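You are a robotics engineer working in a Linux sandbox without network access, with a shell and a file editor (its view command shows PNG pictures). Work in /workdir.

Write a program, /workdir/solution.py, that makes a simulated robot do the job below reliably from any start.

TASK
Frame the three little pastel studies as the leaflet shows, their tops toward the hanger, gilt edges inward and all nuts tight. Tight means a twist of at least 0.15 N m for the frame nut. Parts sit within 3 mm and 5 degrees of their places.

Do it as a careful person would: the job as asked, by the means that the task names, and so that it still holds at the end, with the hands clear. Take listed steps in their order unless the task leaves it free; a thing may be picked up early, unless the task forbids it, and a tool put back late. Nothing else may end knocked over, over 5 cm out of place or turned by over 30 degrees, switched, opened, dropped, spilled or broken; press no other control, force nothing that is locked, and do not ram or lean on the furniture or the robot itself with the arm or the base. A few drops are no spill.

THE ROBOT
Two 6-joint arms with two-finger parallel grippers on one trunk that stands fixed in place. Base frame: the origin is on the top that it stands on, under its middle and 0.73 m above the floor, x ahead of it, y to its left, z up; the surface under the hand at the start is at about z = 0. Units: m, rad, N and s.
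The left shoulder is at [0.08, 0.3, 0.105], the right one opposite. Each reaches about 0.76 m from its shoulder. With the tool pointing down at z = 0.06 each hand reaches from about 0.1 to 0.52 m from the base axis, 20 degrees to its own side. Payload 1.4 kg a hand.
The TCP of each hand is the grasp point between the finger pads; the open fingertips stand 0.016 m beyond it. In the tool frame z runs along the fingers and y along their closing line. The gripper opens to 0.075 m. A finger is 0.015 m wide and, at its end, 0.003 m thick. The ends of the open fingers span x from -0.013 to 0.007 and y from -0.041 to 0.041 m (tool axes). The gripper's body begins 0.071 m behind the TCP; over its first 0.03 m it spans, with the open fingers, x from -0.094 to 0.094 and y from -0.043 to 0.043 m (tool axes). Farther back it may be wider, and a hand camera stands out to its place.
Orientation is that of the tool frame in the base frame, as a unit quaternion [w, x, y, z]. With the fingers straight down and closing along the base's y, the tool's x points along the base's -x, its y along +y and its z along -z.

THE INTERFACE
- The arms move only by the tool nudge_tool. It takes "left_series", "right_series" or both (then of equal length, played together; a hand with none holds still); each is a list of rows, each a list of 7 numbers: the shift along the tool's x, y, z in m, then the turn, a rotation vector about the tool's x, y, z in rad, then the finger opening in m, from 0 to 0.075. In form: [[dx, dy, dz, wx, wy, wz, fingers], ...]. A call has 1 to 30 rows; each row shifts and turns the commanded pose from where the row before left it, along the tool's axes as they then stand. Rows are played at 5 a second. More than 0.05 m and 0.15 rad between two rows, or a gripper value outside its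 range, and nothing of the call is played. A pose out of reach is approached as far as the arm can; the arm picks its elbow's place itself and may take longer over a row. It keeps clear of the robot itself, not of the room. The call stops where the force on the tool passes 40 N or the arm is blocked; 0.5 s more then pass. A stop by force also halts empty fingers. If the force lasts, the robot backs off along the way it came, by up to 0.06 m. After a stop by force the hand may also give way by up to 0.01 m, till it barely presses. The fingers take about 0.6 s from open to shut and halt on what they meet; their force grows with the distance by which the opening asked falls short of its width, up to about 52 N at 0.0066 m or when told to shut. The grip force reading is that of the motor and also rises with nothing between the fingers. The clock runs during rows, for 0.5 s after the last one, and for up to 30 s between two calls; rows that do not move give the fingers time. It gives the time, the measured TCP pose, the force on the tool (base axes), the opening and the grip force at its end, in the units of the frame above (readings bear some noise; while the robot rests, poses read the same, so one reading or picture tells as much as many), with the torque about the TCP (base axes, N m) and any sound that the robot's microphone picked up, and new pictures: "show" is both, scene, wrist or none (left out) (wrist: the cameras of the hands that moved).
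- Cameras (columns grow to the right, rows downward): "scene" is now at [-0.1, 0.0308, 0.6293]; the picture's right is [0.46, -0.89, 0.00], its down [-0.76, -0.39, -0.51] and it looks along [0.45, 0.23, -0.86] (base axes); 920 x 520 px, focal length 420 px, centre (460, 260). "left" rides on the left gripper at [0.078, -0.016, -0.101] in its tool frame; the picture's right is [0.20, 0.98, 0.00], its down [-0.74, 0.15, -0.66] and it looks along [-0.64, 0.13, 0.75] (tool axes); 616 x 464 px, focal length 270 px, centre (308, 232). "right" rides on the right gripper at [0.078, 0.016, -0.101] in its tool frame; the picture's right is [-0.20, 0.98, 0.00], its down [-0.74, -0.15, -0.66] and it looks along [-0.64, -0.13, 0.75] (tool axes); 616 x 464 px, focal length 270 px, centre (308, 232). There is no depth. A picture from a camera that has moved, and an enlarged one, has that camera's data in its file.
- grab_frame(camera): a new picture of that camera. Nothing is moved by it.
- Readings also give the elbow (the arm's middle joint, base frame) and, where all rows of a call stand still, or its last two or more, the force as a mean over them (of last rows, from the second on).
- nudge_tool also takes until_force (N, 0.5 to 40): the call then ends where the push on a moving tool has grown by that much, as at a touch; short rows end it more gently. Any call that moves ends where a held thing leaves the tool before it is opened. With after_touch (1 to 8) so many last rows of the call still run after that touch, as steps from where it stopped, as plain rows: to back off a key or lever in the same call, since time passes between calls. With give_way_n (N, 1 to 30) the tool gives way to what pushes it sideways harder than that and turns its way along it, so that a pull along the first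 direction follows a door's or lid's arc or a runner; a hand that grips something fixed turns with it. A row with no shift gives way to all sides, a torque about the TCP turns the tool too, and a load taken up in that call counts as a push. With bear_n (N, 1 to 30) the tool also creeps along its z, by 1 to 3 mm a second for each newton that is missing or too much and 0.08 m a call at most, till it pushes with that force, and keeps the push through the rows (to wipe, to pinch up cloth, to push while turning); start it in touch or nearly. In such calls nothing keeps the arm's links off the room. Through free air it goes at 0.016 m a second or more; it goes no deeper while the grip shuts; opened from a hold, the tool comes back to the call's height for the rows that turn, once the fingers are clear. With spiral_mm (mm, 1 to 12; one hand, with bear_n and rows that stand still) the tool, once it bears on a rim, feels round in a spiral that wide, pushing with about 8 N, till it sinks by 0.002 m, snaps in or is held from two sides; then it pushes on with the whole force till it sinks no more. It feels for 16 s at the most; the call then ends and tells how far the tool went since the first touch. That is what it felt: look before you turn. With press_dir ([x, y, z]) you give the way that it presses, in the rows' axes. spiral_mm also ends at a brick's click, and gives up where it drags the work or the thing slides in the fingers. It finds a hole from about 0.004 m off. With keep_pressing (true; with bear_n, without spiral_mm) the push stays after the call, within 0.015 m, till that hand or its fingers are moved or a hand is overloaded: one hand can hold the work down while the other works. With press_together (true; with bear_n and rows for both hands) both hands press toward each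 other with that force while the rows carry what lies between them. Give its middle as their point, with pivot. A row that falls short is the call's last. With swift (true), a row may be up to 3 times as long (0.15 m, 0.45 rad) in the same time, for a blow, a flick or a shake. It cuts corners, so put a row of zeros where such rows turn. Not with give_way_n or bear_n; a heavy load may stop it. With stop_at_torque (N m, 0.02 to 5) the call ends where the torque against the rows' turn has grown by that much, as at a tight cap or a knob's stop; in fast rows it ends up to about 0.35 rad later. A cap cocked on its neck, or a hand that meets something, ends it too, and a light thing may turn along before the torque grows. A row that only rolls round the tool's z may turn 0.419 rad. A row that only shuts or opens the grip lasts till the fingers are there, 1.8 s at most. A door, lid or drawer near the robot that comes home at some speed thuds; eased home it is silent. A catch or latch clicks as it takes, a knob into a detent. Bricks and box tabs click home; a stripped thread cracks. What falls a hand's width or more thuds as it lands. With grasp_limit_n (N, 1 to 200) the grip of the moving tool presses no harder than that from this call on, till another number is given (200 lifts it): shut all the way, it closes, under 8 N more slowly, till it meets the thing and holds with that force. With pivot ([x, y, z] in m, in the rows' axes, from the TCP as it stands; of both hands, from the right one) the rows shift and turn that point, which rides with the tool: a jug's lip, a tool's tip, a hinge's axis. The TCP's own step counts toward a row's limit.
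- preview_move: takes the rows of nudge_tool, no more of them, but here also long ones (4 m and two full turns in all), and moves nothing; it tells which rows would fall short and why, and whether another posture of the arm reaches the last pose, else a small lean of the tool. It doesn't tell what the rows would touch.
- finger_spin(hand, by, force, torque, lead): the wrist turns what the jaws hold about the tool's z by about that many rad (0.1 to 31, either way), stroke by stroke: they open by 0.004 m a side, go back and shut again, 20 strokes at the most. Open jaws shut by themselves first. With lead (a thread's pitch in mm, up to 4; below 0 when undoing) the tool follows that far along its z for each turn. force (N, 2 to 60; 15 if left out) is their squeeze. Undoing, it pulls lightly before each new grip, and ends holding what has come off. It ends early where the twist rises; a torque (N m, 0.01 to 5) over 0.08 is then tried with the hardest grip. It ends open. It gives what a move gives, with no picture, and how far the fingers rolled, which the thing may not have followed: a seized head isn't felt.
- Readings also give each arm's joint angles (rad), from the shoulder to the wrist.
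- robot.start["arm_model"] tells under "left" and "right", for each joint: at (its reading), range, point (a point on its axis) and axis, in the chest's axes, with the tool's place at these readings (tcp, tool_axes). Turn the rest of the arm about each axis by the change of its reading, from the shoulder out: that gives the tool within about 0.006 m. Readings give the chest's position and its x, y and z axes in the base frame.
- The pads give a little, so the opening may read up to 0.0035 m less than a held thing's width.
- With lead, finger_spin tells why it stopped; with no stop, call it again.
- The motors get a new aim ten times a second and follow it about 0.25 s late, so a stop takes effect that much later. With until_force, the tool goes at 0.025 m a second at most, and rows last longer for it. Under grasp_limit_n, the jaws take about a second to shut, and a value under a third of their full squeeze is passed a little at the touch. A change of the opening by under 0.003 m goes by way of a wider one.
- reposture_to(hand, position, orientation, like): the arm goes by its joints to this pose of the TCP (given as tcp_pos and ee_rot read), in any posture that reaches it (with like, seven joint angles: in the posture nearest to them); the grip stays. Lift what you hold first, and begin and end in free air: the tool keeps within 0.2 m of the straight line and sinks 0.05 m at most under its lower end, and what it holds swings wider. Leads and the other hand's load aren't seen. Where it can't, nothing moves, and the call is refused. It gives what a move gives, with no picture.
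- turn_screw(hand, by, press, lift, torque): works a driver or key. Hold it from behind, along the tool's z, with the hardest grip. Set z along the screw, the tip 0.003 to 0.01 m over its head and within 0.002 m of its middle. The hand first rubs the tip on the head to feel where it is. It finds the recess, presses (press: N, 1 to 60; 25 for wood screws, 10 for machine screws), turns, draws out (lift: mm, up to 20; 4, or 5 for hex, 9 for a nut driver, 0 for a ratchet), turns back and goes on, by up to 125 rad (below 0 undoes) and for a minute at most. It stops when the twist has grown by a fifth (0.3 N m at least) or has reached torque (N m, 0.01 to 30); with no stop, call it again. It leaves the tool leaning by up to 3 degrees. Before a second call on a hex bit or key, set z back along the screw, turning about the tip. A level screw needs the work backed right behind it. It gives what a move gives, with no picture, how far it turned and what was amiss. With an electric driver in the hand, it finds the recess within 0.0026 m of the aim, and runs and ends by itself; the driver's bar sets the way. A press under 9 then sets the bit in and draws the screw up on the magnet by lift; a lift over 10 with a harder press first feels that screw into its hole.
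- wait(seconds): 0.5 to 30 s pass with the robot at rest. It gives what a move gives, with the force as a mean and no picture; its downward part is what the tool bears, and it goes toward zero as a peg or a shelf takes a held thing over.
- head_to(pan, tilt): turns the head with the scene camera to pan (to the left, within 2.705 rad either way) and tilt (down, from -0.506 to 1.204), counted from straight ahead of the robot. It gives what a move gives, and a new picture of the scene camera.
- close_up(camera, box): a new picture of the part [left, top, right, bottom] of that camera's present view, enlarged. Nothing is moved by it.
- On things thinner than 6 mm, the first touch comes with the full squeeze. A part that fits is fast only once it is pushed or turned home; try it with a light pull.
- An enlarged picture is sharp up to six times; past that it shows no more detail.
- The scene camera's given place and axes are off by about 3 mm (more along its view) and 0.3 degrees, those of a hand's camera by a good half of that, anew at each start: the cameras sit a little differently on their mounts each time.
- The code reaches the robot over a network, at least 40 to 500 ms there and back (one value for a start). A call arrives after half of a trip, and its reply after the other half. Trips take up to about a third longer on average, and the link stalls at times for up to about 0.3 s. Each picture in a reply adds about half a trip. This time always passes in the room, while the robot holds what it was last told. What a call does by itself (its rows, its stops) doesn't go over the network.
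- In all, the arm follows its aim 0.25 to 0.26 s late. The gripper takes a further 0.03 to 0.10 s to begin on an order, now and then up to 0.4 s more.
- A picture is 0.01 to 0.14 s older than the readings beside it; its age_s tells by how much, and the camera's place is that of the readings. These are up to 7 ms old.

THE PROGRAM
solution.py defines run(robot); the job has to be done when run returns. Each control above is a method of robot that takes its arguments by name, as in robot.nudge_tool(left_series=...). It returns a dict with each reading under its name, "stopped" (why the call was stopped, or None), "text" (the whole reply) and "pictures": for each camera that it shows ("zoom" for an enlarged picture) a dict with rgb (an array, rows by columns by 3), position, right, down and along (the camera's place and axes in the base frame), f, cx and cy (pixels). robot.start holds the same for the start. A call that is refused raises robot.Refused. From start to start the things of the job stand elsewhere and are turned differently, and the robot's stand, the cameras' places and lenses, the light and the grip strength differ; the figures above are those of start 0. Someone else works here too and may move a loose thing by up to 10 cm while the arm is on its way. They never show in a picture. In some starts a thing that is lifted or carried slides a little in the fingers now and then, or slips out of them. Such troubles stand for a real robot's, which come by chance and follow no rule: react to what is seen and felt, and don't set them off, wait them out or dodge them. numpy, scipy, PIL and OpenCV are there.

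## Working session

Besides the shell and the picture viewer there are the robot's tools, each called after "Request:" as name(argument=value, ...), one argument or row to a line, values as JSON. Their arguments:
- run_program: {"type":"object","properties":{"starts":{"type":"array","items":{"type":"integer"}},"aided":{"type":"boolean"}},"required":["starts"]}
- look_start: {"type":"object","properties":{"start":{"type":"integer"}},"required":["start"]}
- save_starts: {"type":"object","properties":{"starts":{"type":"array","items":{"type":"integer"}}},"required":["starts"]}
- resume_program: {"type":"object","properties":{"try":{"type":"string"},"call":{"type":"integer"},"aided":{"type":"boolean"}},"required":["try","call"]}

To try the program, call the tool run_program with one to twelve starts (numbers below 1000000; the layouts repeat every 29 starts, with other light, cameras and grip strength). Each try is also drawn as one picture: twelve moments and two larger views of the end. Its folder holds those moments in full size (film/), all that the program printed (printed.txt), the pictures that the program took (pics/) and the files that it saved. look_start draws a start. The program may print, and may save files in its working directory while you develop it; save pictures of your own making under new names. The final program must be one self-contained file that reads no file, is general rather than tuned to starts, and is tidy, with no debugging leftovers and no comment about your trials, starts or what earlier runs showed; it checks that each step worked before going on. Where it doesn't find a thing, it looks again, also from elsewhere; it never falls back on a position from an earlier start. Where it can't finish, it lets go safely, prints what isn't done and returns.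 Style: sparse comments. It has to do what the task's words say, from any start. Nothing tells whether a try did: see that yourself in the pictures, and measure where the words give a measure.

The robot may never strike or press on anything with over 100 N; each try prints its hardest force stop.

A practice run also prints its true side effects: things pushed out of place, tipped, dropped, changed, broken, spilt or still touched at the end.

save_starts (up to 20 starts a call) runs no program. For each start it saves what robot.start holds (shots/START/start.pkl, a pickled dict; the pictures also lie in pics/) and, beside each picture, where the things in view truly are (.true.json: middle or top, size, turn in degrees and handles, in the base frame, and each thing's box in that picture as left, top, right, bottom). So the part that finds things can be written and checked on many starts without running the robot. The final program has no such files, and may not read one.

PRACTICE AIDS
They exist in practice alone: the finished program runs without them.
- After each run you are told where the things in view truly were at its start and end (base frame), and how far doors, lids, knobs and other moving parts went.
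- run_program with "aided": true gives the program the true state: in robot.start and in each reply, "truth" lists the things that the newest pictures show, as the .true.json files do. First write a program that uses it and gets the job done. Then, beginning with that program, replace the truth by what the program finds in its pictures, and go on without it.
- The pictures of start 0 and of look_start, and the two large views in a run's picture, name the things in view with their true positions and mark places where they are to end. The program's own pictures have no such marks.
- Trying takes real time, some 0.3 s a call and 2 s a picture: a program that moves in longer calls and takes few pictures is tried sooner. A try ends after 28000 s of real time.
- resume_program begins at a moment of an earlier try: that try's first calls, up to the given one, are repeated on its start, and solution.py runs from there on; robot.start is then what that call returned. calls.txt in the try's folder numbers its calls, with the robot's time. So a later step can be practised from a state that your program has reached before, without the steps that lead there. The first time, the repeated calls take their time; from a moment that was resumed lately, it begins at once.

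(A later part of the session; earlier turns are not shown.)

```bash
cd /workdir; ls; diff -rq src src_055; wc -l src/*; cat dev/build.py; cat solution.py
```

```text
dev
pics
runs
shots
solution.py
src
src_049b
src_051
src_055
start0
   104 src/a_geom.py
   239 src/b_shapes.py
   223 src/c_fit.py
    89 src/d_arm.py
    72 src/e_room.py
   210 src/f_find.py
   185 src/g_hand.py
   224 src/h_bench.py
   473 src/i_plan.py
   547 src/j_job.py
  2366 total
"""concatenates src into the self-contained file, without the debugging calls"""
import ast, glob, re, sys
text='\n\n'.join(open(f).read().strip('\n')+'\n' for f in sorted(glob.glob('/workdir/src/[a-z]_*.py')))
DEBUG={'log','truth','step_done','setback'}
drop=set()
for n in ast.walk(ast.parse(text)):
    if isinstance(n,ast.Expr) and isinstance(n.value,ast.Call) and getattr(n.value.func,'id',None) in DEBUG:
        drop|=set(range(n.lineno,n.end_lineno+1))
text='\n'.join(l for k,l in enumerate(text.split('\n'),1) if k not in drop)
tree=ast.parse(text)
assert not re.search(r'\b(mm|fd|fmt|log|truth)\(',text)
open(sys.argv[1],'w').write(text)
print(len(text.split('\n')),'lines; longest',max(map(len,text.split('\n'))))
import sys; sys.path.insert(0,'/workdir/dev')
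from dbg import *
import lib
def run(robot):
    lib.run(begin(robot))
```

```bash
cd /workdir; python3 dev/build.py /tmp/clean.py; sed -n 1,420p /tmp/clean.py
```

```text
2350 lines; longest 140
"""Frames three pastel studies with the left arm, guided by the scene and hand cameras."""
import contextlib
import functools
import itertools

import cv2
import numpy as np
from scipy.linalg import block_diag
from scipy.spatial import ConvexHull
from scipy.spatial.transform import Rotation

MM = 0.001
DEG = np.pi / 180
UP = np.array([0.0, 0.0, 1.0])


# ---------------------------------------------------------------- rigid motions

def turn(v):
    return cv2.Rodrigues(np.array(v, float))[0]


def turn_of(R):
    return Rotation.from_matrix(R).as_rotvec()


def about_z(a):
    return turn([0, 0, a])


def frame(R=None, p=None):
    M = np.eye(4)
    if R is not None:
        M[:3, :3] = R
    if p is not None:
        M[:3, 3] = p
    return M


def inv(M):
    return frame(M[:3, :3].T, -M[:3, :3].T @ M[:3, 3])


def carry(M, X):
    return np.asarray(X, float) @ M[:3, :3].T + M[:3, 3]


def square(R):
    U, _, V = np.linalg.svd(R)
    return U @ V


def flat(x, y, z, yaw=0.0):
    return frame(about_z(yaw), [x, y, z])


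def yaw_of(M):
    return np.arctan2(M[1, 0] - M[0, 1], M[0, 0] + M[1, 1])


def lean_of(M):
    return np.arccos(np.clip(M[2, 2], -1, 1))


def wrap(a):
    return (a + np.pi) % (2 * np.pi) - np.pi


def moved(M, d):
    """M shifted by d[:3] and turned about its own origin by d[3:], in base axes."""
    d = np.asarray(d, float)
    return frame(turn(d[3:]) @ M[:3, :3] if len(d) > 3 else M[:3, :3], M[:3, 3] + d[:3])


def gap(A, B):
    """The d for which moved(A, d) is B."""
    return np.r_[B[:3, 3] - A[:3, 3], turn_of(B[:3, :3] @ A[:3, :3].T)]


def raised(M, h):
    M = np.array(M)
    M[..., 2, 3] += h
    return M


def swung(M, v, centre):
    """M turned by the rotation vector v about the point centre."""
    R = turn(v)
    return frame(R, centre - R @ centre) @ M


def between(A, B, step=0.015):
    """Poses along the straight way from A to B, without A."""
    d = gap(A, B)
    count = int(max(norm(d[:3]), norm(d[3:]) * 0.15) / step) + 1
    return np.array([moved(A, d * (k + 1) / count) for k in range(count)])


def norm(v):
    return np.linalg.norm(v, axis=-1)


def unit(v):
    return v / np.maximum(norm(v), 1e-12)[..., None]


# ---------------------------------------------------------------- shapes of the parts

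BRIGHT = np.array([0.33, 0.34, 0.33])
YELLOW = np.array([0.55, 0.3, -0.85])
ANY = np.zeros(3)


class Solid:
    """A convex lump, for sight lines and clearances."""

    def __init__(self, corners):
        self.corners = np.array(corners, float)
        planes = ConvexHull(self.corners).equations
        self.planes = planes[np.unique(planes.round(5), axis=0, return_index=True)[1]]

    def hides(self, eye, X, slack=-0.3 * MM):
        n, d = self.planes[:, :3], self.planes[:, 3] - slack
        a, b = eye @ n.T + d, X @ n.T + d
        t = a / np.where(np.abs(a - b) < 1e-12, 1e-12, a - b)
        enter = np.where((a > 0) & (b <= 0), t, 0).max(1)
        leave = np.where((a <= 0) & (b > 0), t, 1).min(1)
        return (enter < leave) & ~((a > 0) & (b > 0)).any(1)

    def distance(self, X):
        return (X @ self.planes[:, :3].T + self.planes[:, 3]).max(-1)


def block(x, y, z):
    return Solid([[a * MM, b * MM, c * MM] for a in x for b in y for c in z])


def post(x, y, r, z, sides=8):
    return Solid([[(x + r * np.cos(a)) * MM, (y + r * np.sin(a)) * MM, c * MM]
                  for a in np.arange(sides) * 2 * np.pi / sides for c in z])


class Shape:
    """Solids and edge samples in mm; the origin is the middle of the underside."""

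    def __init__(self, name, length, width, height):
        self.name = name
        self.size = np.array([length, width, height]) * MM
        self.solids, self.rows, self.holes = [], [], np.zeros((0, 3))

    def sample(self, p, along, inward, colour, span, faces=(0, 0, 0, 0, 0, 0), weight=1.0, flank=0.0):
        self.rows.append(np.r_[np.array(p) * MM, along, inward, colour, faces, span * MM, weight, flank * MM])

    def line(self, a, b, inward, colour, **more):
        a, b = np.array(a, float), np.array(b, float)
        n = max(2, int(norm(b - a) / (3 if norm(b - a) < 40 else 5)))
        for k in range(n):
            self.sample(a + (b - a) * (k + 1) / (n + 1), unit(b - a), inward, colour, norm(b - a) / n, **more)

    def rectangle(self, x, y, z, colour, **more):
        for k, s in enumerate((1, -1)):
            self.line([x[0], y[k], z], [x[1], y[k], z], [0, s, 0], colour, **more)
            self.line([x[k], y[0], z], [x[k], y[1], z], [s, 0, 0], colour, **more)

    def circle(self, x, y, z, r, colour, face=0, n=16, **more):
        for a in np.arange(n) * 2 * np.pi / n:
            out = np.array([np.cos(a), np.sin(a), 0])
            faces = np.r_[out, UP * face] if face else np.zeros(6)
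            self.sample([x, y, z] + r * out, np.cross(UP, out), -out - UP * face, colour,
                        2 * np.pi * r / n, faces=faces, **more)

    def outline(self, x, y, z, colour, skip=None, **more):
        """The edges of a block, counted only where they bound its silhouette."""
        span, axes = np.array([x, y, z], float), np.eye(3)
        for k in range(3):
            i, j = (k + 1) % 3, (k + 2) % 3
            for u in (0, 1):
                for v in (0, 1):
                    a, b = np.zeros(3), np.zeros(3)
                    a[k], b[k] = span[k]
                    a[i] = b[i] = span[i, u]
                    a[j] = b[j] = span[j, v]
                    if skip is None or not skip(*(a + b) / 2):
                        n1, n2 = axes[i] * (2 * u - 1), axes[j] * (2 * v - 1)
                        self.line(a, b, -n1 - n2, colour, faces=np.r_[n1, n2], **more)

    def rod(self, x, y, r, z, colour=ANY, **more):
        """An upright cylinder, whose two flanks move with the viewer."""
        for flank in both(r):
            self.line([x, y, z[0]], [x, y, z[1]], [0, 0, 0], colour, flank=flank, **more)

    def bore(self, places, z, r=3.2):
        self.holes = np.array([[x, y, 0] for x, y in places]) * MM
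        for x, y in places:
            self.circle(x, y, z, r, -BRIGHT, weight=2.0)

    def done(self):
        rows = np.array(self.rows)
        self.p, self.along, self.inward, self.colour, self.n1, self.n2 = np.split(rows[:, :18], 6, axis=1)
        self.span, self.weight, self.flank = rows[:, 18:].T
        self.corners = np.vstack([s.corners for s in self.solids]) if self.solids else self.p
        return self


def both(v):
    return -v, v


MAT = 9 * MM
BOARD, POCKET_DEPTH, STUD_TOP, THREAD_END, PIN_TOP = 12, 3, 60, 41, 26
STUDS = [(x, y) for x in both(125) for y in both(68)]
PINS = [(x, y) for x in both(125) for y in both(35)]
HANGER = np.array([0, -90, 4]) * MM
POCKETS = {'pear': -74, 'birch': 0, 'hill': 74}


def make_back():
    s = Shape('back', 270, 156, BOARD)
    s.solids = [block(both(135), both(78), (0, BOARD - POCKET_DEPTH))]
    s.solids += [post(x, y, 2.4, (BOARD, STUD_TOP), 6) for x, y in STUDS]
    s.solids += [post(x, y, 2.4, (BOARD, PIN_TOP), 6) for x, y in PINS]
    s.solids += [post(0, -90, 12, (0, 6))]
    s.circle(0, -90, 4, 12, YELLOW)
    for x, y in STUDS:
        s.rod(x, y, 2.5, (BOARD + 2, STUD_TOP - 2))
    s.rectangle(both(135), both(78), BOARD, BRIGHT)
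    for x in POCKETS.values():
        s.rectangle((x - 26.7, x + 26.7), both(43.2), BOARD, -BRIGHT, weight=0.7)
    return s.done()


def make_study():
    s = Shape('study', 52, 85, 15)
    s.solids = [block(both(26), both(42.5), (0, 15))]
    s.rectangle(both(26), both(42.5), 15, ANY)
    s.outline(both(26), both(42.5), (0, 15), ANY, skip=lambda x, y, z: z > 14, weight=0.7)
    return s.done()


def make_spacer(name, length, hole):
    s = Shape(name, length, 20, 18)
    s.solids = [block(both(length / 2), both(10), (0, 18))]
    s.rectangle(both(length / 2), both(10), 18, BRIGHT)
    s.bore([(x, 0) for x in both(hole)], 18)
    return s.done()


def make_moulding(name, length, hole, lap):
    """lap is the height range of the halved ends; the gilt strip lies toward +y."""
    s = Shape(name, length, 28, 14)
    mid = length / 2 - 29
    s.solids = [block(both(mid), both(14), (0, 14)), block(both(length / 2), both(14), lap)]
    s.outline(both(mid), both(14), (0, 14), -BRIGHT, skip=lambda x, y, z: abs(x) > 1 or y > 0 and z > 13)
    for ends in ((-length / 2, -mid), (mid, length / 2)):
        s.outline(ends, both(14), lap, -BRIGHT, skip=lambda x, y, z: abs(x) < mid + 1)
    s.outline(both(mid), (9, 14.2), (11.2, 14), YELLOW, skip=lambda x, y, z: y < 14 or abs(x) > 1, weight=1.5)
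    s.line([-mid, 8.7, 14], [mid, 8.7, 14], [0, 1, 0], YELLOW, weight=1.5)
    for x in both(mid):
        s.line([x, 9, 14], [x, 14, 14], [-np.sign(x), 0, 0], YELLOW, weight=1.5)
    s.bore([(x, 0) for x in both(hole)], lap[1])
    return s.done()


def make_glazing(name, eyelets):
    s = Shape(name, 270, 156, 3)
    s.solids = [block(both(135), both(78), (0, 3))]
    for x, y in eyelets:
        s.circle(x, y, 3, 6, BRIGHT, n=24, weight=2.0)
    s.bore(eyelets, 3)
    return s.done()


def make_nut(name, underside):
    s = Shape(name, 24, 24, 14)
    s.solids = [post(0, 0, 11.3, (5, 13.4), 12), post(0, 0, 7, (0, 5))]
    s.circle(0, 0, 13.1, 11.4, YELLOW, face=1, n=32)
    s.circle(0, 0, 4.9, 11.4, YELLOW, face=-1, n=32)
    s.bore([(0, 0)], 13.6, 2.8)
    if not underside:
        s.rod(0, 0, 11.3, (4, 14))
    else:
        s.rod(0, 0, 11.6, (4, 14), YELLOW, weight=4.0)
        s.rod(0, 0, 7.1, (-1, 5), YELLOW, weight=2.0)
        s.circle(0, 0, -0.2, 7, ANY, n=24)
        s.bore([(0, 0)], -0.2, 2.8)
    return s.done()


def make_leaflet():
    """The origin is the middle of the foot; the sheet leans back toward -y."""
    s = Shape('leaflet', 420, 152, 263)
    s.solids = [Solid([[x * MM, y * MM, z * MM] for x in both(210) for y, z in ((0, 0), (-152, 0), (-152, 263))])]
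    s.line([-210, 0, 0], [210, 0, 0], [0, -0.5, 0.87], BRIGHT, weight=0.3)
    s.line([-210, -152, 263], [210, -152, 263], [0, 0.5, -0.87], BRIGHT, weight=0.3)
    for x in both(210):
        s.line([x, 0, 0], [x, -152, 263], [-np.sign(x), 0, 0], BRIGHT, weight=0.3)
    return s.done()


def make_rest():
    s = Shape('rest', 160, 70, 26)
    for x, y, z in (((-80, -60), both(35), (0, 26)), ((60, 80), both(35), (0, 26)), (both(60), both(15), (0, 12))):
        s.solids.append(block(x, y, z))
        s.outline(x, y, z, YELLOW, skip=lambda x, y, z: abs(x) == 60 and z < 20, weight=0.6)
    return s.done()


def make_finger_outline():
    """The edges of the open fingers that the hand's camera sees, in the tool's frame."""
    s = Shape('fingers', 0, 0, 0)
    for chain in ([[5.9, 40.4, 14.2], [7.2, 44.5, -13.6], [5.0, 62.8, -51.3], [-0.7, 67.4, -61.2]],
                  [[5.8, 37.9, 16.4], [-6.5, 37.2, 13.9], [-49.7, 39.6, -34.4]]):
        for side in both(1):
            for a, b in zip(chain, chain[1:]):
                s.line(np.multiply(a, [1, side, 1]), np.multiply(b, [1, side, 1]), [0, 0, 0], ANY)
    return s.done()


BACK, STUDY = make_back(), make_study()
GLAZING, EYELET = make_glazing('glazing', STUDS), make_glazing('eyelet', [(0, 0)])
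NUT, TUMBLED_NUT = make_nut('nut', False), make_nut('tumbled nut', True)
LEAFLET, REST = make_leaflet(), make_rest()
LONG_SPACER = make_spacer('long spacer', 270, 125)
SHORT_SPACER = make_spacer('short spacer', 114, 35)
SPACERS = LONG_SPACER, SHORT_SPACER
LONG_MOULDING = make_moulding('long moulding', 278, 125, (0, 7))
SHORT_MOULDING = make_moulding('short moulding', 164, 68, (7, 14))

PALM = block((-84, -4), both(45), (-92, -66))
LENS = Solid([np.array([0.085, -0.0175, -0.109]) + 0.016 * (a * np.array([0.2, 0.98, 0])
              + b * np.array([-0.74, 0.15, -0.66]) + 0.6 * c * np.array([-0.64, 0.13, 0.75]))
              for a in both(1) for b in both(1) for c in both(1)])
STRUT = Solid([[x * MM, (y + dy) * MM, (z + dz) * MM] for x, y, z in ((-20, 0, -135), (82, -17, -120))
               for dy in both(7) for dz in both(7)])
WRIST = post(-44, 0, 36, (-200, -92))


def fingers(opening):
    """Two wedges, their webs and their slides, in the tool's frame."""
    h = opening / MM / 2
    root = [(-50, 0, -35), (-50, 17, -35), (-50, 26, -50), (-50, 0, -66), (-50, 26, -66)]
    wedge = root + [(6, 0, 17), (-3, 0, 17), (6, 3, 17), (-3, 3, 17), (9, 0, -66), (9, 26, -50), (9, 26, -66)]
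    web = root + [(-92, y, z) for y in (0, 26) for z in (-56, -66)]
    solids = [Solid([[x * MM, s * (h + y) * MM, z * MM] for x, y, z in lump]) for lump in (wedge, web) for s in both(1)]
    return solids + [block((-44, 9), (h - 38, h + 26), (-76, -63)), block((-92, -40), (-h - 26, 38 - h), (-76, -63))]


# ---------------------------------------------------------------- fitting shapes to pictures

class Body:
    """A thing's pose, kept relative to the parent that it rides on, if any."""

    def __init__(self, shape, pose, name=''):
        self.shape, self.local, self.parent = shape, pose, None
        self.name = name or (shape.name if shape else '')
        self.support, self.seen = 0.0, 0.0
        self.seated = self.askew = self.sideways = False

    @property
    def pose(self):
        return self.local if self.parent is None else self.parent.pose @ self.local

    @pose.setter
    def pose(self, M):
        self.local = M if self.parent is None else inv(self.parent.pose) @ M

    def attach(self, parent):
        pose = self.pose
        self.parent = parent
        self.pose = pose

    def rides(self, other):
        return self is other or self.parent is not None and self.parent.rides(other)


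class View:
    """A picture whose camera rides on the body mount, at offset."""

    def __init__(self, picture, mount, offset=np.eye(4), blockers=()):
        self.rgb = picture['rgb']
        self.soft = cv2.GaussianBlur(self.rgb.astype(np.float32), (0, 0), 0.9)
        self.f, self.centre = picture['f'], np.array([picture['cx'], picture['cy']]) - 0.5
        self.mount, self.offset, self.blockers = mount, offset, list(blockers)

    @property
    def pose(self):
        return self.mount.pose @ self.offset

    def project(self, X):
        d = carry(inv(self.pose), X)
        return self.centre + self.f * d[..., :2] / np.maximum(d[..., 2:], 1e-3)

    def inside(self, X, border=2):
        uv = self.project(X)
        return ((uv > border) & (uv < np.array(self.rgb.shape[1::-1]) - 1 - border)).all(-1)

    def colours(self, uv):
        uv = np.asarray(uv, np.float32)
        grid = uv.reshape(uv.shape[0], -1, 2)
        return cv2.remap(self.soft, grid[..., 0], grid[..., 1], cv2.INTER_LINEAR,
                         borderMode=cv2.BORDER_REPLICATE).reshape(uv.shape[:-1] + (3,))

    def clear(self, X, bodies):
        """Which of the points X are in the picture and hidden by nothing."""
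        free, eye = self.inside(X), self.pose[:3, 3]
        lumps = [(b.pose, b.shape.solids, -0.3 * MM) for b in bodies if b.shape is not GLAZING]
        lumps += [(carrier.pose, solids, slack) for carrier, solids, slack in self.blockers]
        for pose, solids, slack in lumps:
            back = inv(pose)
            local, origin = carry(back, X), carry(back, eye)
            for solid in solids:
                if free.any():
                    free[free] = ~solid.hides(origin, local[free], slack)
        return free


def camera_pose(picture):
    return frame(square(np.c_[picture['right'], picture['down'], picture['along']]), picture['position'])
```

```bash
cd /workdir; sed -n 420,940p /tmp/clean.py
```

```text
def edge_evidence(view, body, bodies, reach):
    """For each visible edge sample, the strongest image edges across it within reach (m)."""
    s, R, C = body.shape, body.pose[:3, :3], view.pose
    X = carry(body.pose, s.p)
    sight = unit(C[:3, 3] - X) @ R
    bulge = unit(np.cross(s.along, sight)) * s.flank[:, None]
    X, inward = X + bulge @ R.T, s.inward - unit(bulge)
    a, b = (s.n1 * sight).sum(1), (s.n2 * sight).sum(1)
    keep = np.flatnonzero((a * b < 0) | ~s.n1.any(1))
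    keep = keep[view.clear(X[keep], bodies)] if len(keep) else keep
    if len(keep) < 3:
        return None
    X = X[keep]
    uv = view.project(X)
    step = view.project(X + s.along[keep] @ R.T * 0.1 * MM) - uv
    along = unit(step)
    across = np.c_[-along[:, 1], along[:, 0]]
    d = carry(inv(C), X)
    scale = view.f / d[:, 2]
    slope = (np.c_[across, -(across * d[:, :2]).sum(1) / d[:, 2]] * scale[:, None]) @ C[:3, :3].T
    sense = np.sign((slope * (inward[keep] @ R.T)).sum(1))
    length = norm(step) / (0.1 * MM) * s.span[keep]
    half = int(np.clip(reach * np.percentile(scale, 70), 4, 70))
    sideways = np.linspace(-0.4, 0.4, 5)[None, :] * np.clip(length, 1, 10)[:, None]
    grid = (uv[:, None, None] + np.arange(-half - 2, half + 3)[None, :, None, None] * across[:, None, None]
            + sideways[:, None, :, None] * along[:, None, None])
    profile = view.colours(grid).mean(2)
    change = (profile[:, 2:] - profile[:, :-2]) / 2
    colour = s.colour[keep]
    signed = (change * colour[:, None]).sum(2) * sense[:, None]
    g = np.where(colour.any(1)[:, None], signed, norm(change) / np.sqrt(3))
    left, mid, right = g[:, :-2], g[:, 1:-1], g[:, 2:]
    peak = np.where((mid > left) & (mid >= right) & (mid > 0.8), mid, 0)
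    best = np.argsort(-peak, axis=1)[:, :6]
    pick = lambda v: np.take_along_axis(v, best, 1)
    fine = 0.5 * pick(left - right) / np.minimum(pick(left - 2 * mid + right), -1e-6)
    height = pick(peak)
    strength = height / (height + 3.0) * np.sqrt(height / np.maximum(height[:, :1], 1e-6)).clip(0.45, 1)
    swell = sense * np.where(colour.sum(1) < -0.5, -1, 1) * np.hypot(0.3, 0.08 * MM * scale)
    return dict(view=view, body=body, X=X, slope=slope, scale=scale, swell=swell,
                at=best - half + np.clip(fine, -0.5, 0.5), strength=strength,
                weight=s.weight[keep] * np.minimum(1, length / 6))


class Problem:
    """Edge evidence, linear in the motions of the free bodies and in how much each outline looks swollen."""

    def __init__(self, views, fitted, bodies, free, reach):
        self.found = [e for v in views for b in fitted for e in [edge_evidence(v, b, bodies, reach)] if e]
        rows = []
        for n, e in enumerate(self.found):
            J = np.zeros((len(e['X']), 6 * len(free) + len(self.found)))
            J[:, 6 * len(free) + n] = e['swell']
            for k, b in enumerate(free):
                sign = e['body'].rides(b) - e['view'].mount.rides(b)
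                if sign:
                    J[:, 6 * k:6 * k + 6] = sign * np.c_[e['slope'], np.cross(e['X'] - b.pose[:3, 3], e['slope'])]
            rows.append(J)
        if rows:
            self.J = np.vstack(rows)
            for key in ('at', 'strength', 'weight', 'scale'):
                setattr(self, key, np.concatenate([e[key] for e in self.found]))
            self.noise = np.hypot(0.5, 0.15 * MM * self.scale)

    def match(self, d, blur):
        """Per sample: how well an image edge agrees after the motion d, and where that edge is."""
        width = np.hypot(2 * self.noise, blur * self.scale)
        fit = self.strength * np.exp(-0.5 * ((self.at - (self.J @ d)[:, None]) / width[:, None]) ** 2)
        k = fit.argmax(1)
        rows = np.arange(len(k))
        return fit[rows, k], self.at[rows, k], width

    def settle(self, d, mean, stiffness, blurs):
        swells = len(self.found)
        d, mean, stiffness = np.pad(d, (0, swells)), np.pad(mean, (0, swells)), block_diag(stiffness, np.eye(swells))
        for blur in blurs:
            fit, at, width = self.match(d, blur)
            w = fit * self.weight / width ** 2
            information = (self.J * w[:, None]).T @ self.J + stiffness
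            d = np.linalg.solve(information, self.J.T @ (w * at) + stiffness @ mean)
        score = self.match(d, blurs[-1])[0] @ self.weight - 0.5 * (d - mean) @ stiffness @ (d - mean)
        return score, d, information

    def candidates(self, mean, spread, blur, tries, rng):
        """The best of many motions drawn from the prior."""
        some = rng.permutation(len(self.J))[:500]
        offsets = np.arange(-90, 91)
        width = np.hypot(2 * self.noise, blur * self.scale)[some, None, None]
        table = (self.strength[some, :, None] * np.exp(-0.5 * ((self.at[some, :, None] - offsets) / width) ** 2)).max(1)
        table *= self.weight[some, None]
        draws = mean + (rng.standard_normal((tries, len(mean))) * rng.uniform(0.3, 1.3, (tries, 1))) @ spread.T
        for shrink in (0.3, 0.12, 0):
            shift = np.clip(np.rint(draws @ self.J[some, :len(mean)].T).astype(int) + 90, 0, 180)
            best = draws[np.argsort(-table[np.arange(len(some)), shift].sum(1))[:24]]
            noise = rng.standard_normal((24 * 40, len(mean))) @ spread.T * shrink
            draws = np.vstack([best, np.repeat(best, 40, 0) + noise])
        return list(best[::2])


def fit(views, fitted, bodies, priors, reach, tries=0):
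    """Moves the bodies in priors {body: covariance}, parents first, till the fitted ones match the views.

    Sets each fitted body's support (share of its visible edges found) and seen (their amount),
    and returns the covariance of the poses."""
    free = list(priors)
    expected = [b.local for b in free]
    spread = np.linalg.cholesky(block_diag(*priors.values()))
    stiffness = np.linalg.inv(spread @ spread.T)
    rng = np.random.default_rng(0)
    for b in fitted:
        b.support = b.seen = 0.0
    stages = [(reach, tries), (max(reach / 3, 2.5 * MM), 0), (2 * MM, 0)]
    for span, count in stages[0 if tries or reach > 3 * MM else 1:]:
        problem = Problem(views, fitted, bodies, free, span)
        if not problem.found:
            return spread @ spread.T
        mean = np.concatenate([gap(b.pose, b.pose @ inv(b.local) @ M) for b, M in zip(free, expected)])
        blur = min(span / 5, 2.5 * MM)
        starts = [0 * mean] + (problem.candidates(mean, spread, blur, count, rng) if count else [])
        blurs = np.r_[blur, blur, blur, blur / 2, blur / 2, blur / 4, blur / 4, 0, 0] if span > 2 * MM else np.zeros(5)
        _, d, information = max((problem.settle(d, mean, stiffness, blurs) for d in starts), key=lambda r: r[0])
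        for k, b in enumerate(free):
            b.pose = moved(b.pose, d[6 * k:6 * k + 6])
    agree = np.minimum(problem.match(d, 0.2 * MM)[0] / 0.45, 1)
    for e, a in zip(problem.found, np.split(agree, np.cumsum([len(e['X']) for e in problem.found]))):
        e['body'].support += a @ e['weight']
        e['body'].seen += e['weight'].sum()
    for b in fitted:
        b.support /= max(b.seen, 1e-6)
    return np.linalg.inv(information)[:len(spread), :len(spread)]


def agreement(bodies):
    """The support of the bodies taken together, and how much of them was seen."""
    seen = sum(b.seen for b in bodies)
    return sum(b.support * b.seen for b in bodies) / max(seen, 1e-6), seen


def lying(shift, yaw, lift=0.01 * MM, lean=0.005 * DEG):
    return np.diag([shift, shift, lift, lean, lean, yaw]) ** 2


def loose(shift, angle):
    return np.diag([shift] * 3 + [angle] * 3) ** 2


def in_axes(M, cov):
    """A covariance given in the axes of M, in base axes."""
    R = block_diag(M[:3, :3], M[:3, :3])
    return R @ cov @ R.T


# ---------------------------------------------------------------- the arm's geometry

JOINTS = [0, 1, 3, 4, 5, 6]
# The robot keeps these balls round its hand (middle, radius) off its upper arm and its base.
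KEEP_OUT = np.array([[85, -19, -106, 33], [-12, 46, -52, 40], [-24, -25, -57, 63], [-8, 37, 3, 35], [-2, -37, 0, 32]]) * MM
ARM_CORE, ARM_RADIUS = np.array([[-18, 0, -6], [-18, 0, 300]]) * MM, 52 * MM
BASE = np.array([[-100, -82, -100], [20, 82, 49]]) * MM


def spin(axis, a):
    """Rotations by the angles a about a coordinate axis."""
    a = np.asarray(a, float)
    i, j = (axis + 1) % 3, (axis + 2) % 3
    R = np.zeros(a.shape + (3, 3))
    R[..., axis, axis] = 1
    R[..., i, i] = R[..., j, j] = np.cos(a)
    R[..., j, i], R[..., i, j] = np.sin(a), -np.sin(a)
    return R


class Chain:
    """Closed-form kinematics, for one pose or for arrays of them."""

    def __init__(self, start):
        model = start['arm_model']['left']
        at, points = np.array(model['at'])[JOINTS], np.array(model['point'])[JOINTS]
        self.low, self.high = np.array(model['range'])[JOINTS].T
        self.foot = np.r_[points[0, :2], points[1, 2]] + start['chest position']
        self.hip = norm(points[1, :2] - points[0, :2])
        self.upper, self.fore = norm(points[2] - points[1]), norm(points[3] - points[2])
        self.bend = np.arccos((points[3, 2] - points[2, 2]) / self.fore) - at[1] - at[2]
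        link = spin(2, -at[0]) @ spin(1, at[1:4].sum()) @ UP
        self.wrist = (points[4] - points[3]) @ link
        self.hand = np.array(model['tool_axes']) @ (model['tcp'] - points[3] - self.wrist * link) * [1, 0, 1]

    def points(self, q):
        """Shoulder, elbow, wrist bend and wrist centre."""
        q = np.asarray(q, float)
        out = spin(2, -q[..., 0])[..., 0]
        slopes = (np.pi / 2 + 0 * q[..., 1], q[..., 1], q[..., 1] + q[..., 2] + self.bend, q[..., 1:4].sum(-1))
        links = [length * (np.sin(a)[..., None] * out + np.cos(a)[..., None] * UP)
                 for length, a in zip((self.hip, self.upper, self.fore, self.wrist), slopes)]
        return self.foot + np.cumsum(links, 0)

    def pose(self, q):
        q = np.asarray(q, float)
        M = np.zeros(q.shape[:-1] + (4, 4))
        R = spin(2, -q[..., 0]) @ spin(1, q[..., 1:4].sum(-1)) @ spin(0, np.pi / 2 - q[..., 4]) @ spin(2, -q[..., 5])
        M[..., :3, :3], M[..., :3, 3], M[..., 3, 3] = R, self.points(q)[3] + R @ self.hand, 1
        return M

    def joints(self, M):
        """The angles for M, and by how much the arm could still stretch (below zero: out of reach)."""
        R = M[..., :3, :3]
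        centre = M[..., :3, 3] - R @ self.hand - self.foot
        swing = np.arctan2(centre[..., 1], centre[..., 0])
        R = spin(2, -swing) @ R
        slope = np.arctan2(-R[..., 0, 2], -R[..., 2, 2]) + np.pi
        r = norm(centre[..., :2]) - self.hip - self.wrist * np.sin(slope)
        z = centre[..., 2] - self.wrist * np.cos(slope)
        far = np.hypot(r, z)
        elbow = np.arccos(np.clip((far ** 2 - self.upper ** 2 - self.fore ** 2) / (2 * self.upper * self.fore), -1, 1))
        lift = np.arctan2(r, z) - np.arctan2(self.fore * np.sin(elbow), self.upper + self.fore * np.cos(elbow))
        elbow = elbow - self.bend
        q = np.stack([-swing, lift, elbow, slope - lift - elbow, np.pi / 2 + np.arcsin(np.clip(R[..., 1, 2], -1, 1)),
                      -np.arctan2(R[..., 1, 0], R[..., 1, 1])], -1)
        return q, self.upper + self.fore - far

    def stretch(self, q):
        elbow = np.maximum(q[..., 2] + self.bend, 0)
        return self.upper + self.fore - np.sqrt(self.upper ** 2 + self.fore ** 2 + 2 * self.upper * self.fore * np.cos(elbow))

    def within(self, q):
        """The nearest angles that keep off the stops and leave the elbow bent."""
        q = np.clip(q, self.low + 1 * DEG, self.high - 1 * DEG)
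        q[2] = max(q[2], 14 * DEG - self.bend)
        return q

    def room(self, q):
        """The angle that is left to the nearest stop."""
        return np.minimum(q - self.low, self.high - q).min(-1)

    def self_room(self, q):
        """How far the hand keeps off the upper arm and the base."""
        X = spread_over(self.pose(q), KEEP_OUT[:, :3])
        by_arm = (X - self.points(q)[0][..., None, :]) @ spin(2, -q[..., 0]) @ spin(1, q[..., 1])
        by_base = X - self.foot * [1, 1, 0]
        room = np.minimum(norm(by_arm - np.clip(by_arm, *ARM_CORE)) - ARM_RADIUS, norm(by_base - np.clip(by_base, *BASE)))
        return (room - KEEP_OUT[:, 3]).min(-1)


# ---------------------------------------------------------------- clearances

def skin(solids, step):
    """Points spread over the faces of the solids."""
    points = []
    for solid in solids:
        for a, b, c in solid.corners[ConvexHull(solid.corners).simplices]:
            n = int(max(norm(b - a), norm(c - a), norm(c - b)) / step * 1.5) + 1
            points += [a + ((b - a) * i + (c - a) * j) / n for i in range(n + 1) for j in range(n + 1 - i)]
    points = np.vstack([s.corners for s in solids] + [points])
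    corners = sum(len(s.corners) for s in solids)
    first = np.unique(np.rint(points / step), axis=0, return_index=True)[1]
    return points[np.union1d(first, np.arange(corners))]


@functools.lru_cache(None)
def hand_skin(opening_mm):
    """The finger ends, and the rest of the hand."""
    wedges = skin(fingers(opening_mm * MM)[:2], 5 * MM)
    near = wedges[:, 2] > -15 * MM
    return wedges[near], np.vstack([wedges[~near][::2], skin(fingers(opening_mm * MM)[2:] + [PALM, LENS, STRUT, WRIST], 12 * MM)])


@functools.lru_cache(None)
def part_skin(shape):
    return skin(shape.solids, 8 * MM)


def spread_over(poses, X):
    """The points X as carried by each of the poses."""
    return X @ np.swapaxes(poses[..., :3, :3], -1, -2) + poses[..., None, :3, 3]


class Relief:
    """The height of everything on the table, widened by a small and by a large margin."""
    CELL, CORNER, SIZE = 2 * MM, np.array([-0.15, -0.35]), (620, 520)

    def __init__(self, bodies, foot=None):
        top = np.full(self.SIZE, MAT, np.float32)
        for b in bodies:
            for solid in b.shape.solids:
                self.stamp(top, b.pose, solid)
        if foot is not None:
            self.stamp(top, flat(*foot[:2], 0), post(0, 0, 42, (0, 100), 12))
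        disc = lambda n: cv2.getStructuringElement(cv2.MORPH_ELLIPSE, (n, n))
        self.fine, self.wide = cv2.dilate(top, disc(3)), cv2.dilate(top, disc(9))

    def stamp(self, top, pose, solid):
        corners = carry(pose, solid.corners)
        cells = np.rint((corners[:, :2] - self.CORNER) / self.CELL).astype(np.int32)
        low, high = np.maximum(cells.min(0), 0), np.minimum(cells.max(0) + 1, self.SIZE)
        if (high <= low).any():
            return
        mask = np.zeros(high - low, np.uint8)
        cv2.fillConvexPoly(mask, cv2.convexHull(np.ascontiguousarray((cells - low)[:, ::-1], np.int32)), 1)
        x, y = np.meshgrid(*(np.arange(low[k], high[k]) * self.CELL + self.CORNER[k] for k in (0, 1)), indexing='ij')
        height = np.full(mask.shape, corners[:, 2].max())
        for n, d in zip(solid.planes[:, :3] @ pose[:3, :3].T, solid.planes[:, 3]):
            if n[2] > 0.3:
                height = np.minimum(height, (n @ pose[:3, 3] - d - n[0] * x - n[1] * y) / n[2])
        area = top[low[0]:high[0], low[1]:high[1]]
        np.maximum(area, height * mask, out=area, casting='unsafe')

    def above(self, X, wide=True):
        """How far the lowest of the points X (last but one axis) is over the relief."""
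        cells = np.clip(((X[..., :2] - self.CORNER) / self.CELL + 0.5).astype(int), 0, np.array(self.SIZE) - 1)
        return (X[..., 2] - (self.wide if wide else self.fine)[cells[..., 0], cells[..., 1]]).min(-1)

    def hand(self, poses, opening):
        """The clearances of the finger ends and of the rest of the hand."""
        tips, rest = hand_skin(int(round(opening / MM)))
        return self.above(spread_over(poses, tips), False), self.above(spread_over(poses, rest))


# ---------------------------------------------------------------- finding parts anywhere on the table

# Mean colours of each study in five bands from its top down, in percent of the back's white.
PAINTINGS = {'hill': [[64, 74, 96], [73, 77, 92], [59, 62, 65], [77, 79, 56], [80, 80, 56]],
             'birch': [[100, 84, 54], [101, 84, 52], [80, 72, 56], [69, 62, 56], [80, 57, 42]],
             'pear': [[50, 43, 54], [50, 44, 54], [63, 61, 50], [89, 90, 78], [95, 94, 100]]}
BANDS = np.array([[[x, y, 15] for x in (-18, -6, 6, 18)] for y in (-34, -17, 0, 17, 34)]) * MM
TABLE = (0.06, 0.9), (-0.18, 0.44)


class Overhead:
    """The views as seen from straight above, level by level."""
    CELL, TURNS, PAD = 2 * MM, 16, 140

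    def __init__(self, views, bodies):
        self.views, self.levels, self.maps = views, {}, {}
        self.axes = [np.arange(a, b, self.CELL) for a, b in TABLE]
        self.grid = np.stack(np.meshgrid(*self.axes, indexing='ij'), -1)
        self.bodies = bodies

    def level(self, z):
        """Colours on the plane at height z, and where they are known."""
        if z not in self.levels:
            X = np.dstack([self.grid, np.full(self.grid.shape[:2], z)])
            rgb, known = np.zeros(X.shape, np.float32), np.zeros(X.shape[:2], bool)
            for view in sorted(self.views, key=lambda v: -v.f):
                new = view.inside(X) & ~known
                rgb[new] = np.mean([view.colours(view.project(X + [a, b, 0])) for a in both(0.5 * MM)
                                    for b in both(0.5 * MM)], 0)[new]
                known |= new
            coarse = X[::2, ::2].reshape(-1, 3)
            open_ = np.any([v.clear(coarse, self.bodies) for v in self.views], 0).reshape(X[::2, ::2].shape[:2])
            self.levels[z] = rgb, known & open_.repeat(2, 0).repeat(2, 1)[:len(X), :X.shape[1]]
        return self.levels[z]

    def edges(self, z, colour, k):
        """Per cell, 0 to 100: how clearly colour rises near it in the direction k."""
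        key = z, tuple(colour), k
        if key not in self.maps:
            rgb, known = self.level(z)
            tone, a = rgb @ colour.astype(np.float32), k * 2 * np.pi / self.TURNS
            gx, gy = np.gradient(tone)
            rise = np.maximum(gx * np.cos(a) + gy * np.sin(a) - 0.8 * np.abs(gy * np.cos(a) - gx * np.sin(a)), 0)
            near = cv2.dilate(np.where(known, 100 * rise / (rise + 6), 0).astype(np.uint8), np.ones((3, 3)))
            self.maps[key] = np.pad(np.where(known, near, 25), self.PAD)
        return self.maps[key]

    def window(self, padded, p):
        i, j = np.rint(p[:2] / self.CELL).astype(int) + self.PAD
        return padded[i:i + self.grid.shape[0], j:j + self.grid.shape[1]]

    def edge_score(self, shape, z, yaw):
        use = shape.colour.any(1) & (np.abs(shape.along[:, 2]) < 0.1) & (shape.n1[:, 2] + shape.n2[:, 2] >= 0)
        use &= (shape.p[:, 2] > 3.5 * MM) | (shape in (GLAZING, EYELET, LEAFLET))
        index = np.flatnonzero(use)
        R, total = about_z(yaw), np.zeros(self.grid.shape[:2], np.float32)
        index = index[::len(index) // 90 + 1]
        for i in index:
            inward = R @ shape.inward[i]
            k = int(round(np.arctan2(inward[1], inward[0]) / (2 * np.pi) * self.TURNS)) % self.TURNS
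            total += self.window(self.edges(round(z + shape.p[i, 2], 3), shape.colour[i], k), R @ shape.p[i])
        return total / len(index) / 100

    def paint_score(self, name, white, z, yaw):
        key = 'paint', z
        if key not in self.maps:
            rgb = cv2.GaussianBlur(self.level(round(z + STUDY.size[2], 3))[0], (0, 0), 2) * np.float32(100 / white)
            self.maps[key] = np.pad(rgb, ((self.PAD,) * 2, (self.PAD,) * 2, (0, 0)))
        misfit = 0
        for band, colour in zip(BANDS @ about_z(yaw).T, np.float32(PAINTINGS[name])):
            misfit = misfit + np.square(sum(self.window(self.maps[key], p) for p in band) / len(band) - colour)
        return 1 - np.sqrt(misfit.sum(2) / 15) / 30

    def brass_score(self, z):
        """How much a spot of a nut's size is yellower than most of what lies around it."""
        rgb, known = self.level(round(z + 10 * MM, 3))
        tone = np.pad(cv2.GaussianBlur(rgb @ np.float32(YELLOW), (0, 0), 1.5), self.PAD, 'edge')
        around = [self.window(tone, about_z(a) @ [21 * MM, 0, 0]) for a in np.arange(12) * 30 * DEG]
        rise = np.maximum(self.window(tone, np.zeros(2)) - np.percentile(around, 75, axis=0), 0) * known
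        return rise / (rise + 25)

    def peaks(self, score, z, step, turns, count):
        """The best poses by score(yaw), no two of them alike."""
        found = []
        for yaw in np.arange(0, turns, step):
            s = score(yaw)
            i, j = np.nonzero((s == cv2.dilate(s, np.ones((7, 7)))) & (s > 0.3))
            found += [(s[i[k], j[k]], *self.grid[i[k], j[k]], yaw) for k in np.argsort(-s[i, j])[:count]]
        kept = []
        for s, x, y, yaw in sorted(found, reverse=True):
            if len(kept) < count and all(np.hypot(x - a, y - b) > 10 * MM or abs(wrap(yaw - c)) > 25 * DEG for a, b, c in kept):
                kept.append((x, y, yaw))
        return [flat(x, y, z, yaw) for x, y, yaw in kept]

    def guesses(self, body, z, white, count):
        shape = body.shape
        if shape is STUDY:
            return self.peaks(lambda yaw: self.paint_score(body.name, white, z, yaw), z, 10 * DEG, 2 * np.pi, count)
        turns = 0.01 if shape is NUT else np.pi if shape in (LONG_SPACER, SHORT_SPACER, GLAZING) else 2 * np.pi
        return self.peaks(lambda yaw: self.edge_score(shape, z, yaw), z, 8 * MM / shape.size[0], turns, count)


def colour_at(views, X, bodies):
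    """The median colour of those points X that some view shows."""
    colours = [v.colours(v.project(X))[v.clear(X, bodies)] for v in views]
    colours = np.vstack(colours)
    return np.median(colours, 0) if len(colours) else None


def overlap(a, b):
    """The share of the smaller body's skin that lies inside the other."""
    a, b = sorted((a, b), key=lambda body: body.shape.size.prod())
    X = carry(inv(b.pose) @ a.pose, part_skin(a.shape))
    return np.any([solid.distance(X) < 1 * MM for solid in b.shape.solids], 0).mean()


def middle_of(body):
    return carry(body.pose, body.shape.size[2] / 2 * UP)


def clashes(trial, others, views):
    """Whether trial lies inside another body, or merely is the image of its like on the same sight line."""
    eye = views[0].pose[:3, 3]
    likes = [middle_of(b) for b in others if b.name == trial.name]
    likes += [carry(b.pose, HANGER) for b in others if b.shape is BACK and trial.name == NUT.name]
    return (any(norm(np.cross(unit(middle_of(trial) - eye), X - eye)) < 9 * MM for X in likes)
            or any(overlap(trial, b) > 0.3 for b in others))


def merged(back, riders):
    """One shape for the back with the parts on it."""
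    whole = Shape('back', *BACK.size / MM)
    places = [(b.shape, inv(back.pose) @ b.pose) for b in [back] + riders]
    whole.solids = [Solid(carry(M, solid.corners)) for shape, M in places if shape is not GLAZING for solid in shape.solids]
    for s, M in places:
        p, R = carry(M, s.p), M[:3, :3].T
        covered = np.any([solid.distance(p + 2 * MM * UP) < 0.5 * MM for solid in whole.solids], 0)
        whole.rows += list(np.c_[p, s.along @ R, s.inward @ R, s.colour, s.n1 @ R, s.n2 @ R, s.span, s.weight, s.flank][~covered])
    return whole.done()


def resting(shape, R, middle, floor):
    """The pose with the axes R that stands on floor, with the shape's middle over the given one."""
    X = shape.corners @ R.T
    return frame(R, np.r_[middle[:2] - R[:2, 2] * shape.size[2] / 2, floor - X[:, 2].min()])


def conviction(body):
    enough = 0.3 * NUT.weight.sum() if body.shape is TUMBLED_NUT else 0.15 * body.shape.weight.sum()
    return body.support ** 2 * body.seen / (body.seen + enough) - 0.05 * body.askew


def tumbled(views, nut, others):
    """The best fit at the nut's place of one that lies on its head, its rim or its hub's edge."""
    trials = []
    for yaw, lean in [(0, 180)] + list(itertools.product(range(0, 360, 30), (57, 90))):
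        R = spin(2, yaw * DEG) @ spin(1, lean * DEG)
        trial = Body(TUMBLED_NUT, resting(NUT, R, nut.pose[:3, 3], nut.pose[2, 3]), nut.name)
        fit(views, [trial], others + [trial], {trial: lying(3 * MM, 10 * DEG)}, 7 * MM, 150)
        trials.append(trial)
    best = max(trials, key=conviction)
    best.askew = True
    return best


def tilted_sheets(overhead, z):
    """Poses of the glazing, at any tilt, that have three eyelets on white rings; best first by the fourth."""
    eye, found = overhead.views[0].pose, []
    rings = overhead.peaks(lambda yaw: overhead.edge_score(EYELET, z, yaw), z, 1, 1, 12)
    on_film = lambda X: np.ascontiguousarray(carry(inv(eye), X)[..., :2] / carry(inv(eye), X)[..., 2:])
    marks = on_film(np.reshape([carry(M, 3 * MM * UP) for M in rings], (-1, 3)))
    for three in itertools.permutations(marks, 3):
        for axis, shift in zip(*cv2.solveP3P(GLAZING.holes[:3], np.array(three), np.eye(3), None, cv2.SOLVEPNP_P3P)[1:]):
            M = eye @ frame(turn(np.nan_to_num(axis.ravel())), shift.ravel())
            if abs(M[2, 2]) > 0.6 and -15 * MM < carry(M, GLAZING.corners)[:, 2].min() - MAT < 75 * MM:
                miss = norm(marks - on_film(carry(M, GLAZING.holes[3]))).min()
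                found.append((miss, raised(M if M[2, 2] > 0 else M @ np.diag([1, -1, -1, 1]), -3 * MM)))
    return [M for _, M in sorted(found, key=lambda f: f[0])]


def search(overhead, body, others, heights, white=None, count=8):
    """Poses of body that the views bear out, the most convincing first. Off its first height it may lie askew."""
    found, relief, views = [], Relief(others), overhead.views

    def plausible(trial):
        afloat = trial.askew and relief.above(carry(trial.pose, part_skin(body.shape)), False) > 5 * MM
        return not afloat and not clashes(trial, others, views)

    def trials(poses, askew, most):
        bodies = [Body(body.shape, pose, body.name) for pose in poses]
        for b in bodies:
            b.askew = askew
        return itertools.islice(filter(plausible, bodies), most)

    for z in heights:
        for trial in trials(overhead.guesses(body, z, white, 2 * count), z != heights[0], count):
            reach = (14 if body.shape in (STUDY, LEAFLET) or trial.askew else 6) * MM
            lift, lean = (5 * MM, 6 * DEG) if trial.askew else (1.5 * MM, 0.005 * DEG)
            fit(views, [trial], others + [trial], {trial: lying(reach / 2, reach / body.shape.size[0], lift, lean)}, reach, 300)
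            found.append(trial)
        if body.shape is NUT and len(heights) > 1:
            spots = overhead.peaks(lambda yaw: overhead.brass_score(z), z, 1, 1, 3 * count)
            found += [tumbled(views, trial, others) for trial in trials(spots, z != heights[0], count // 2)]
```

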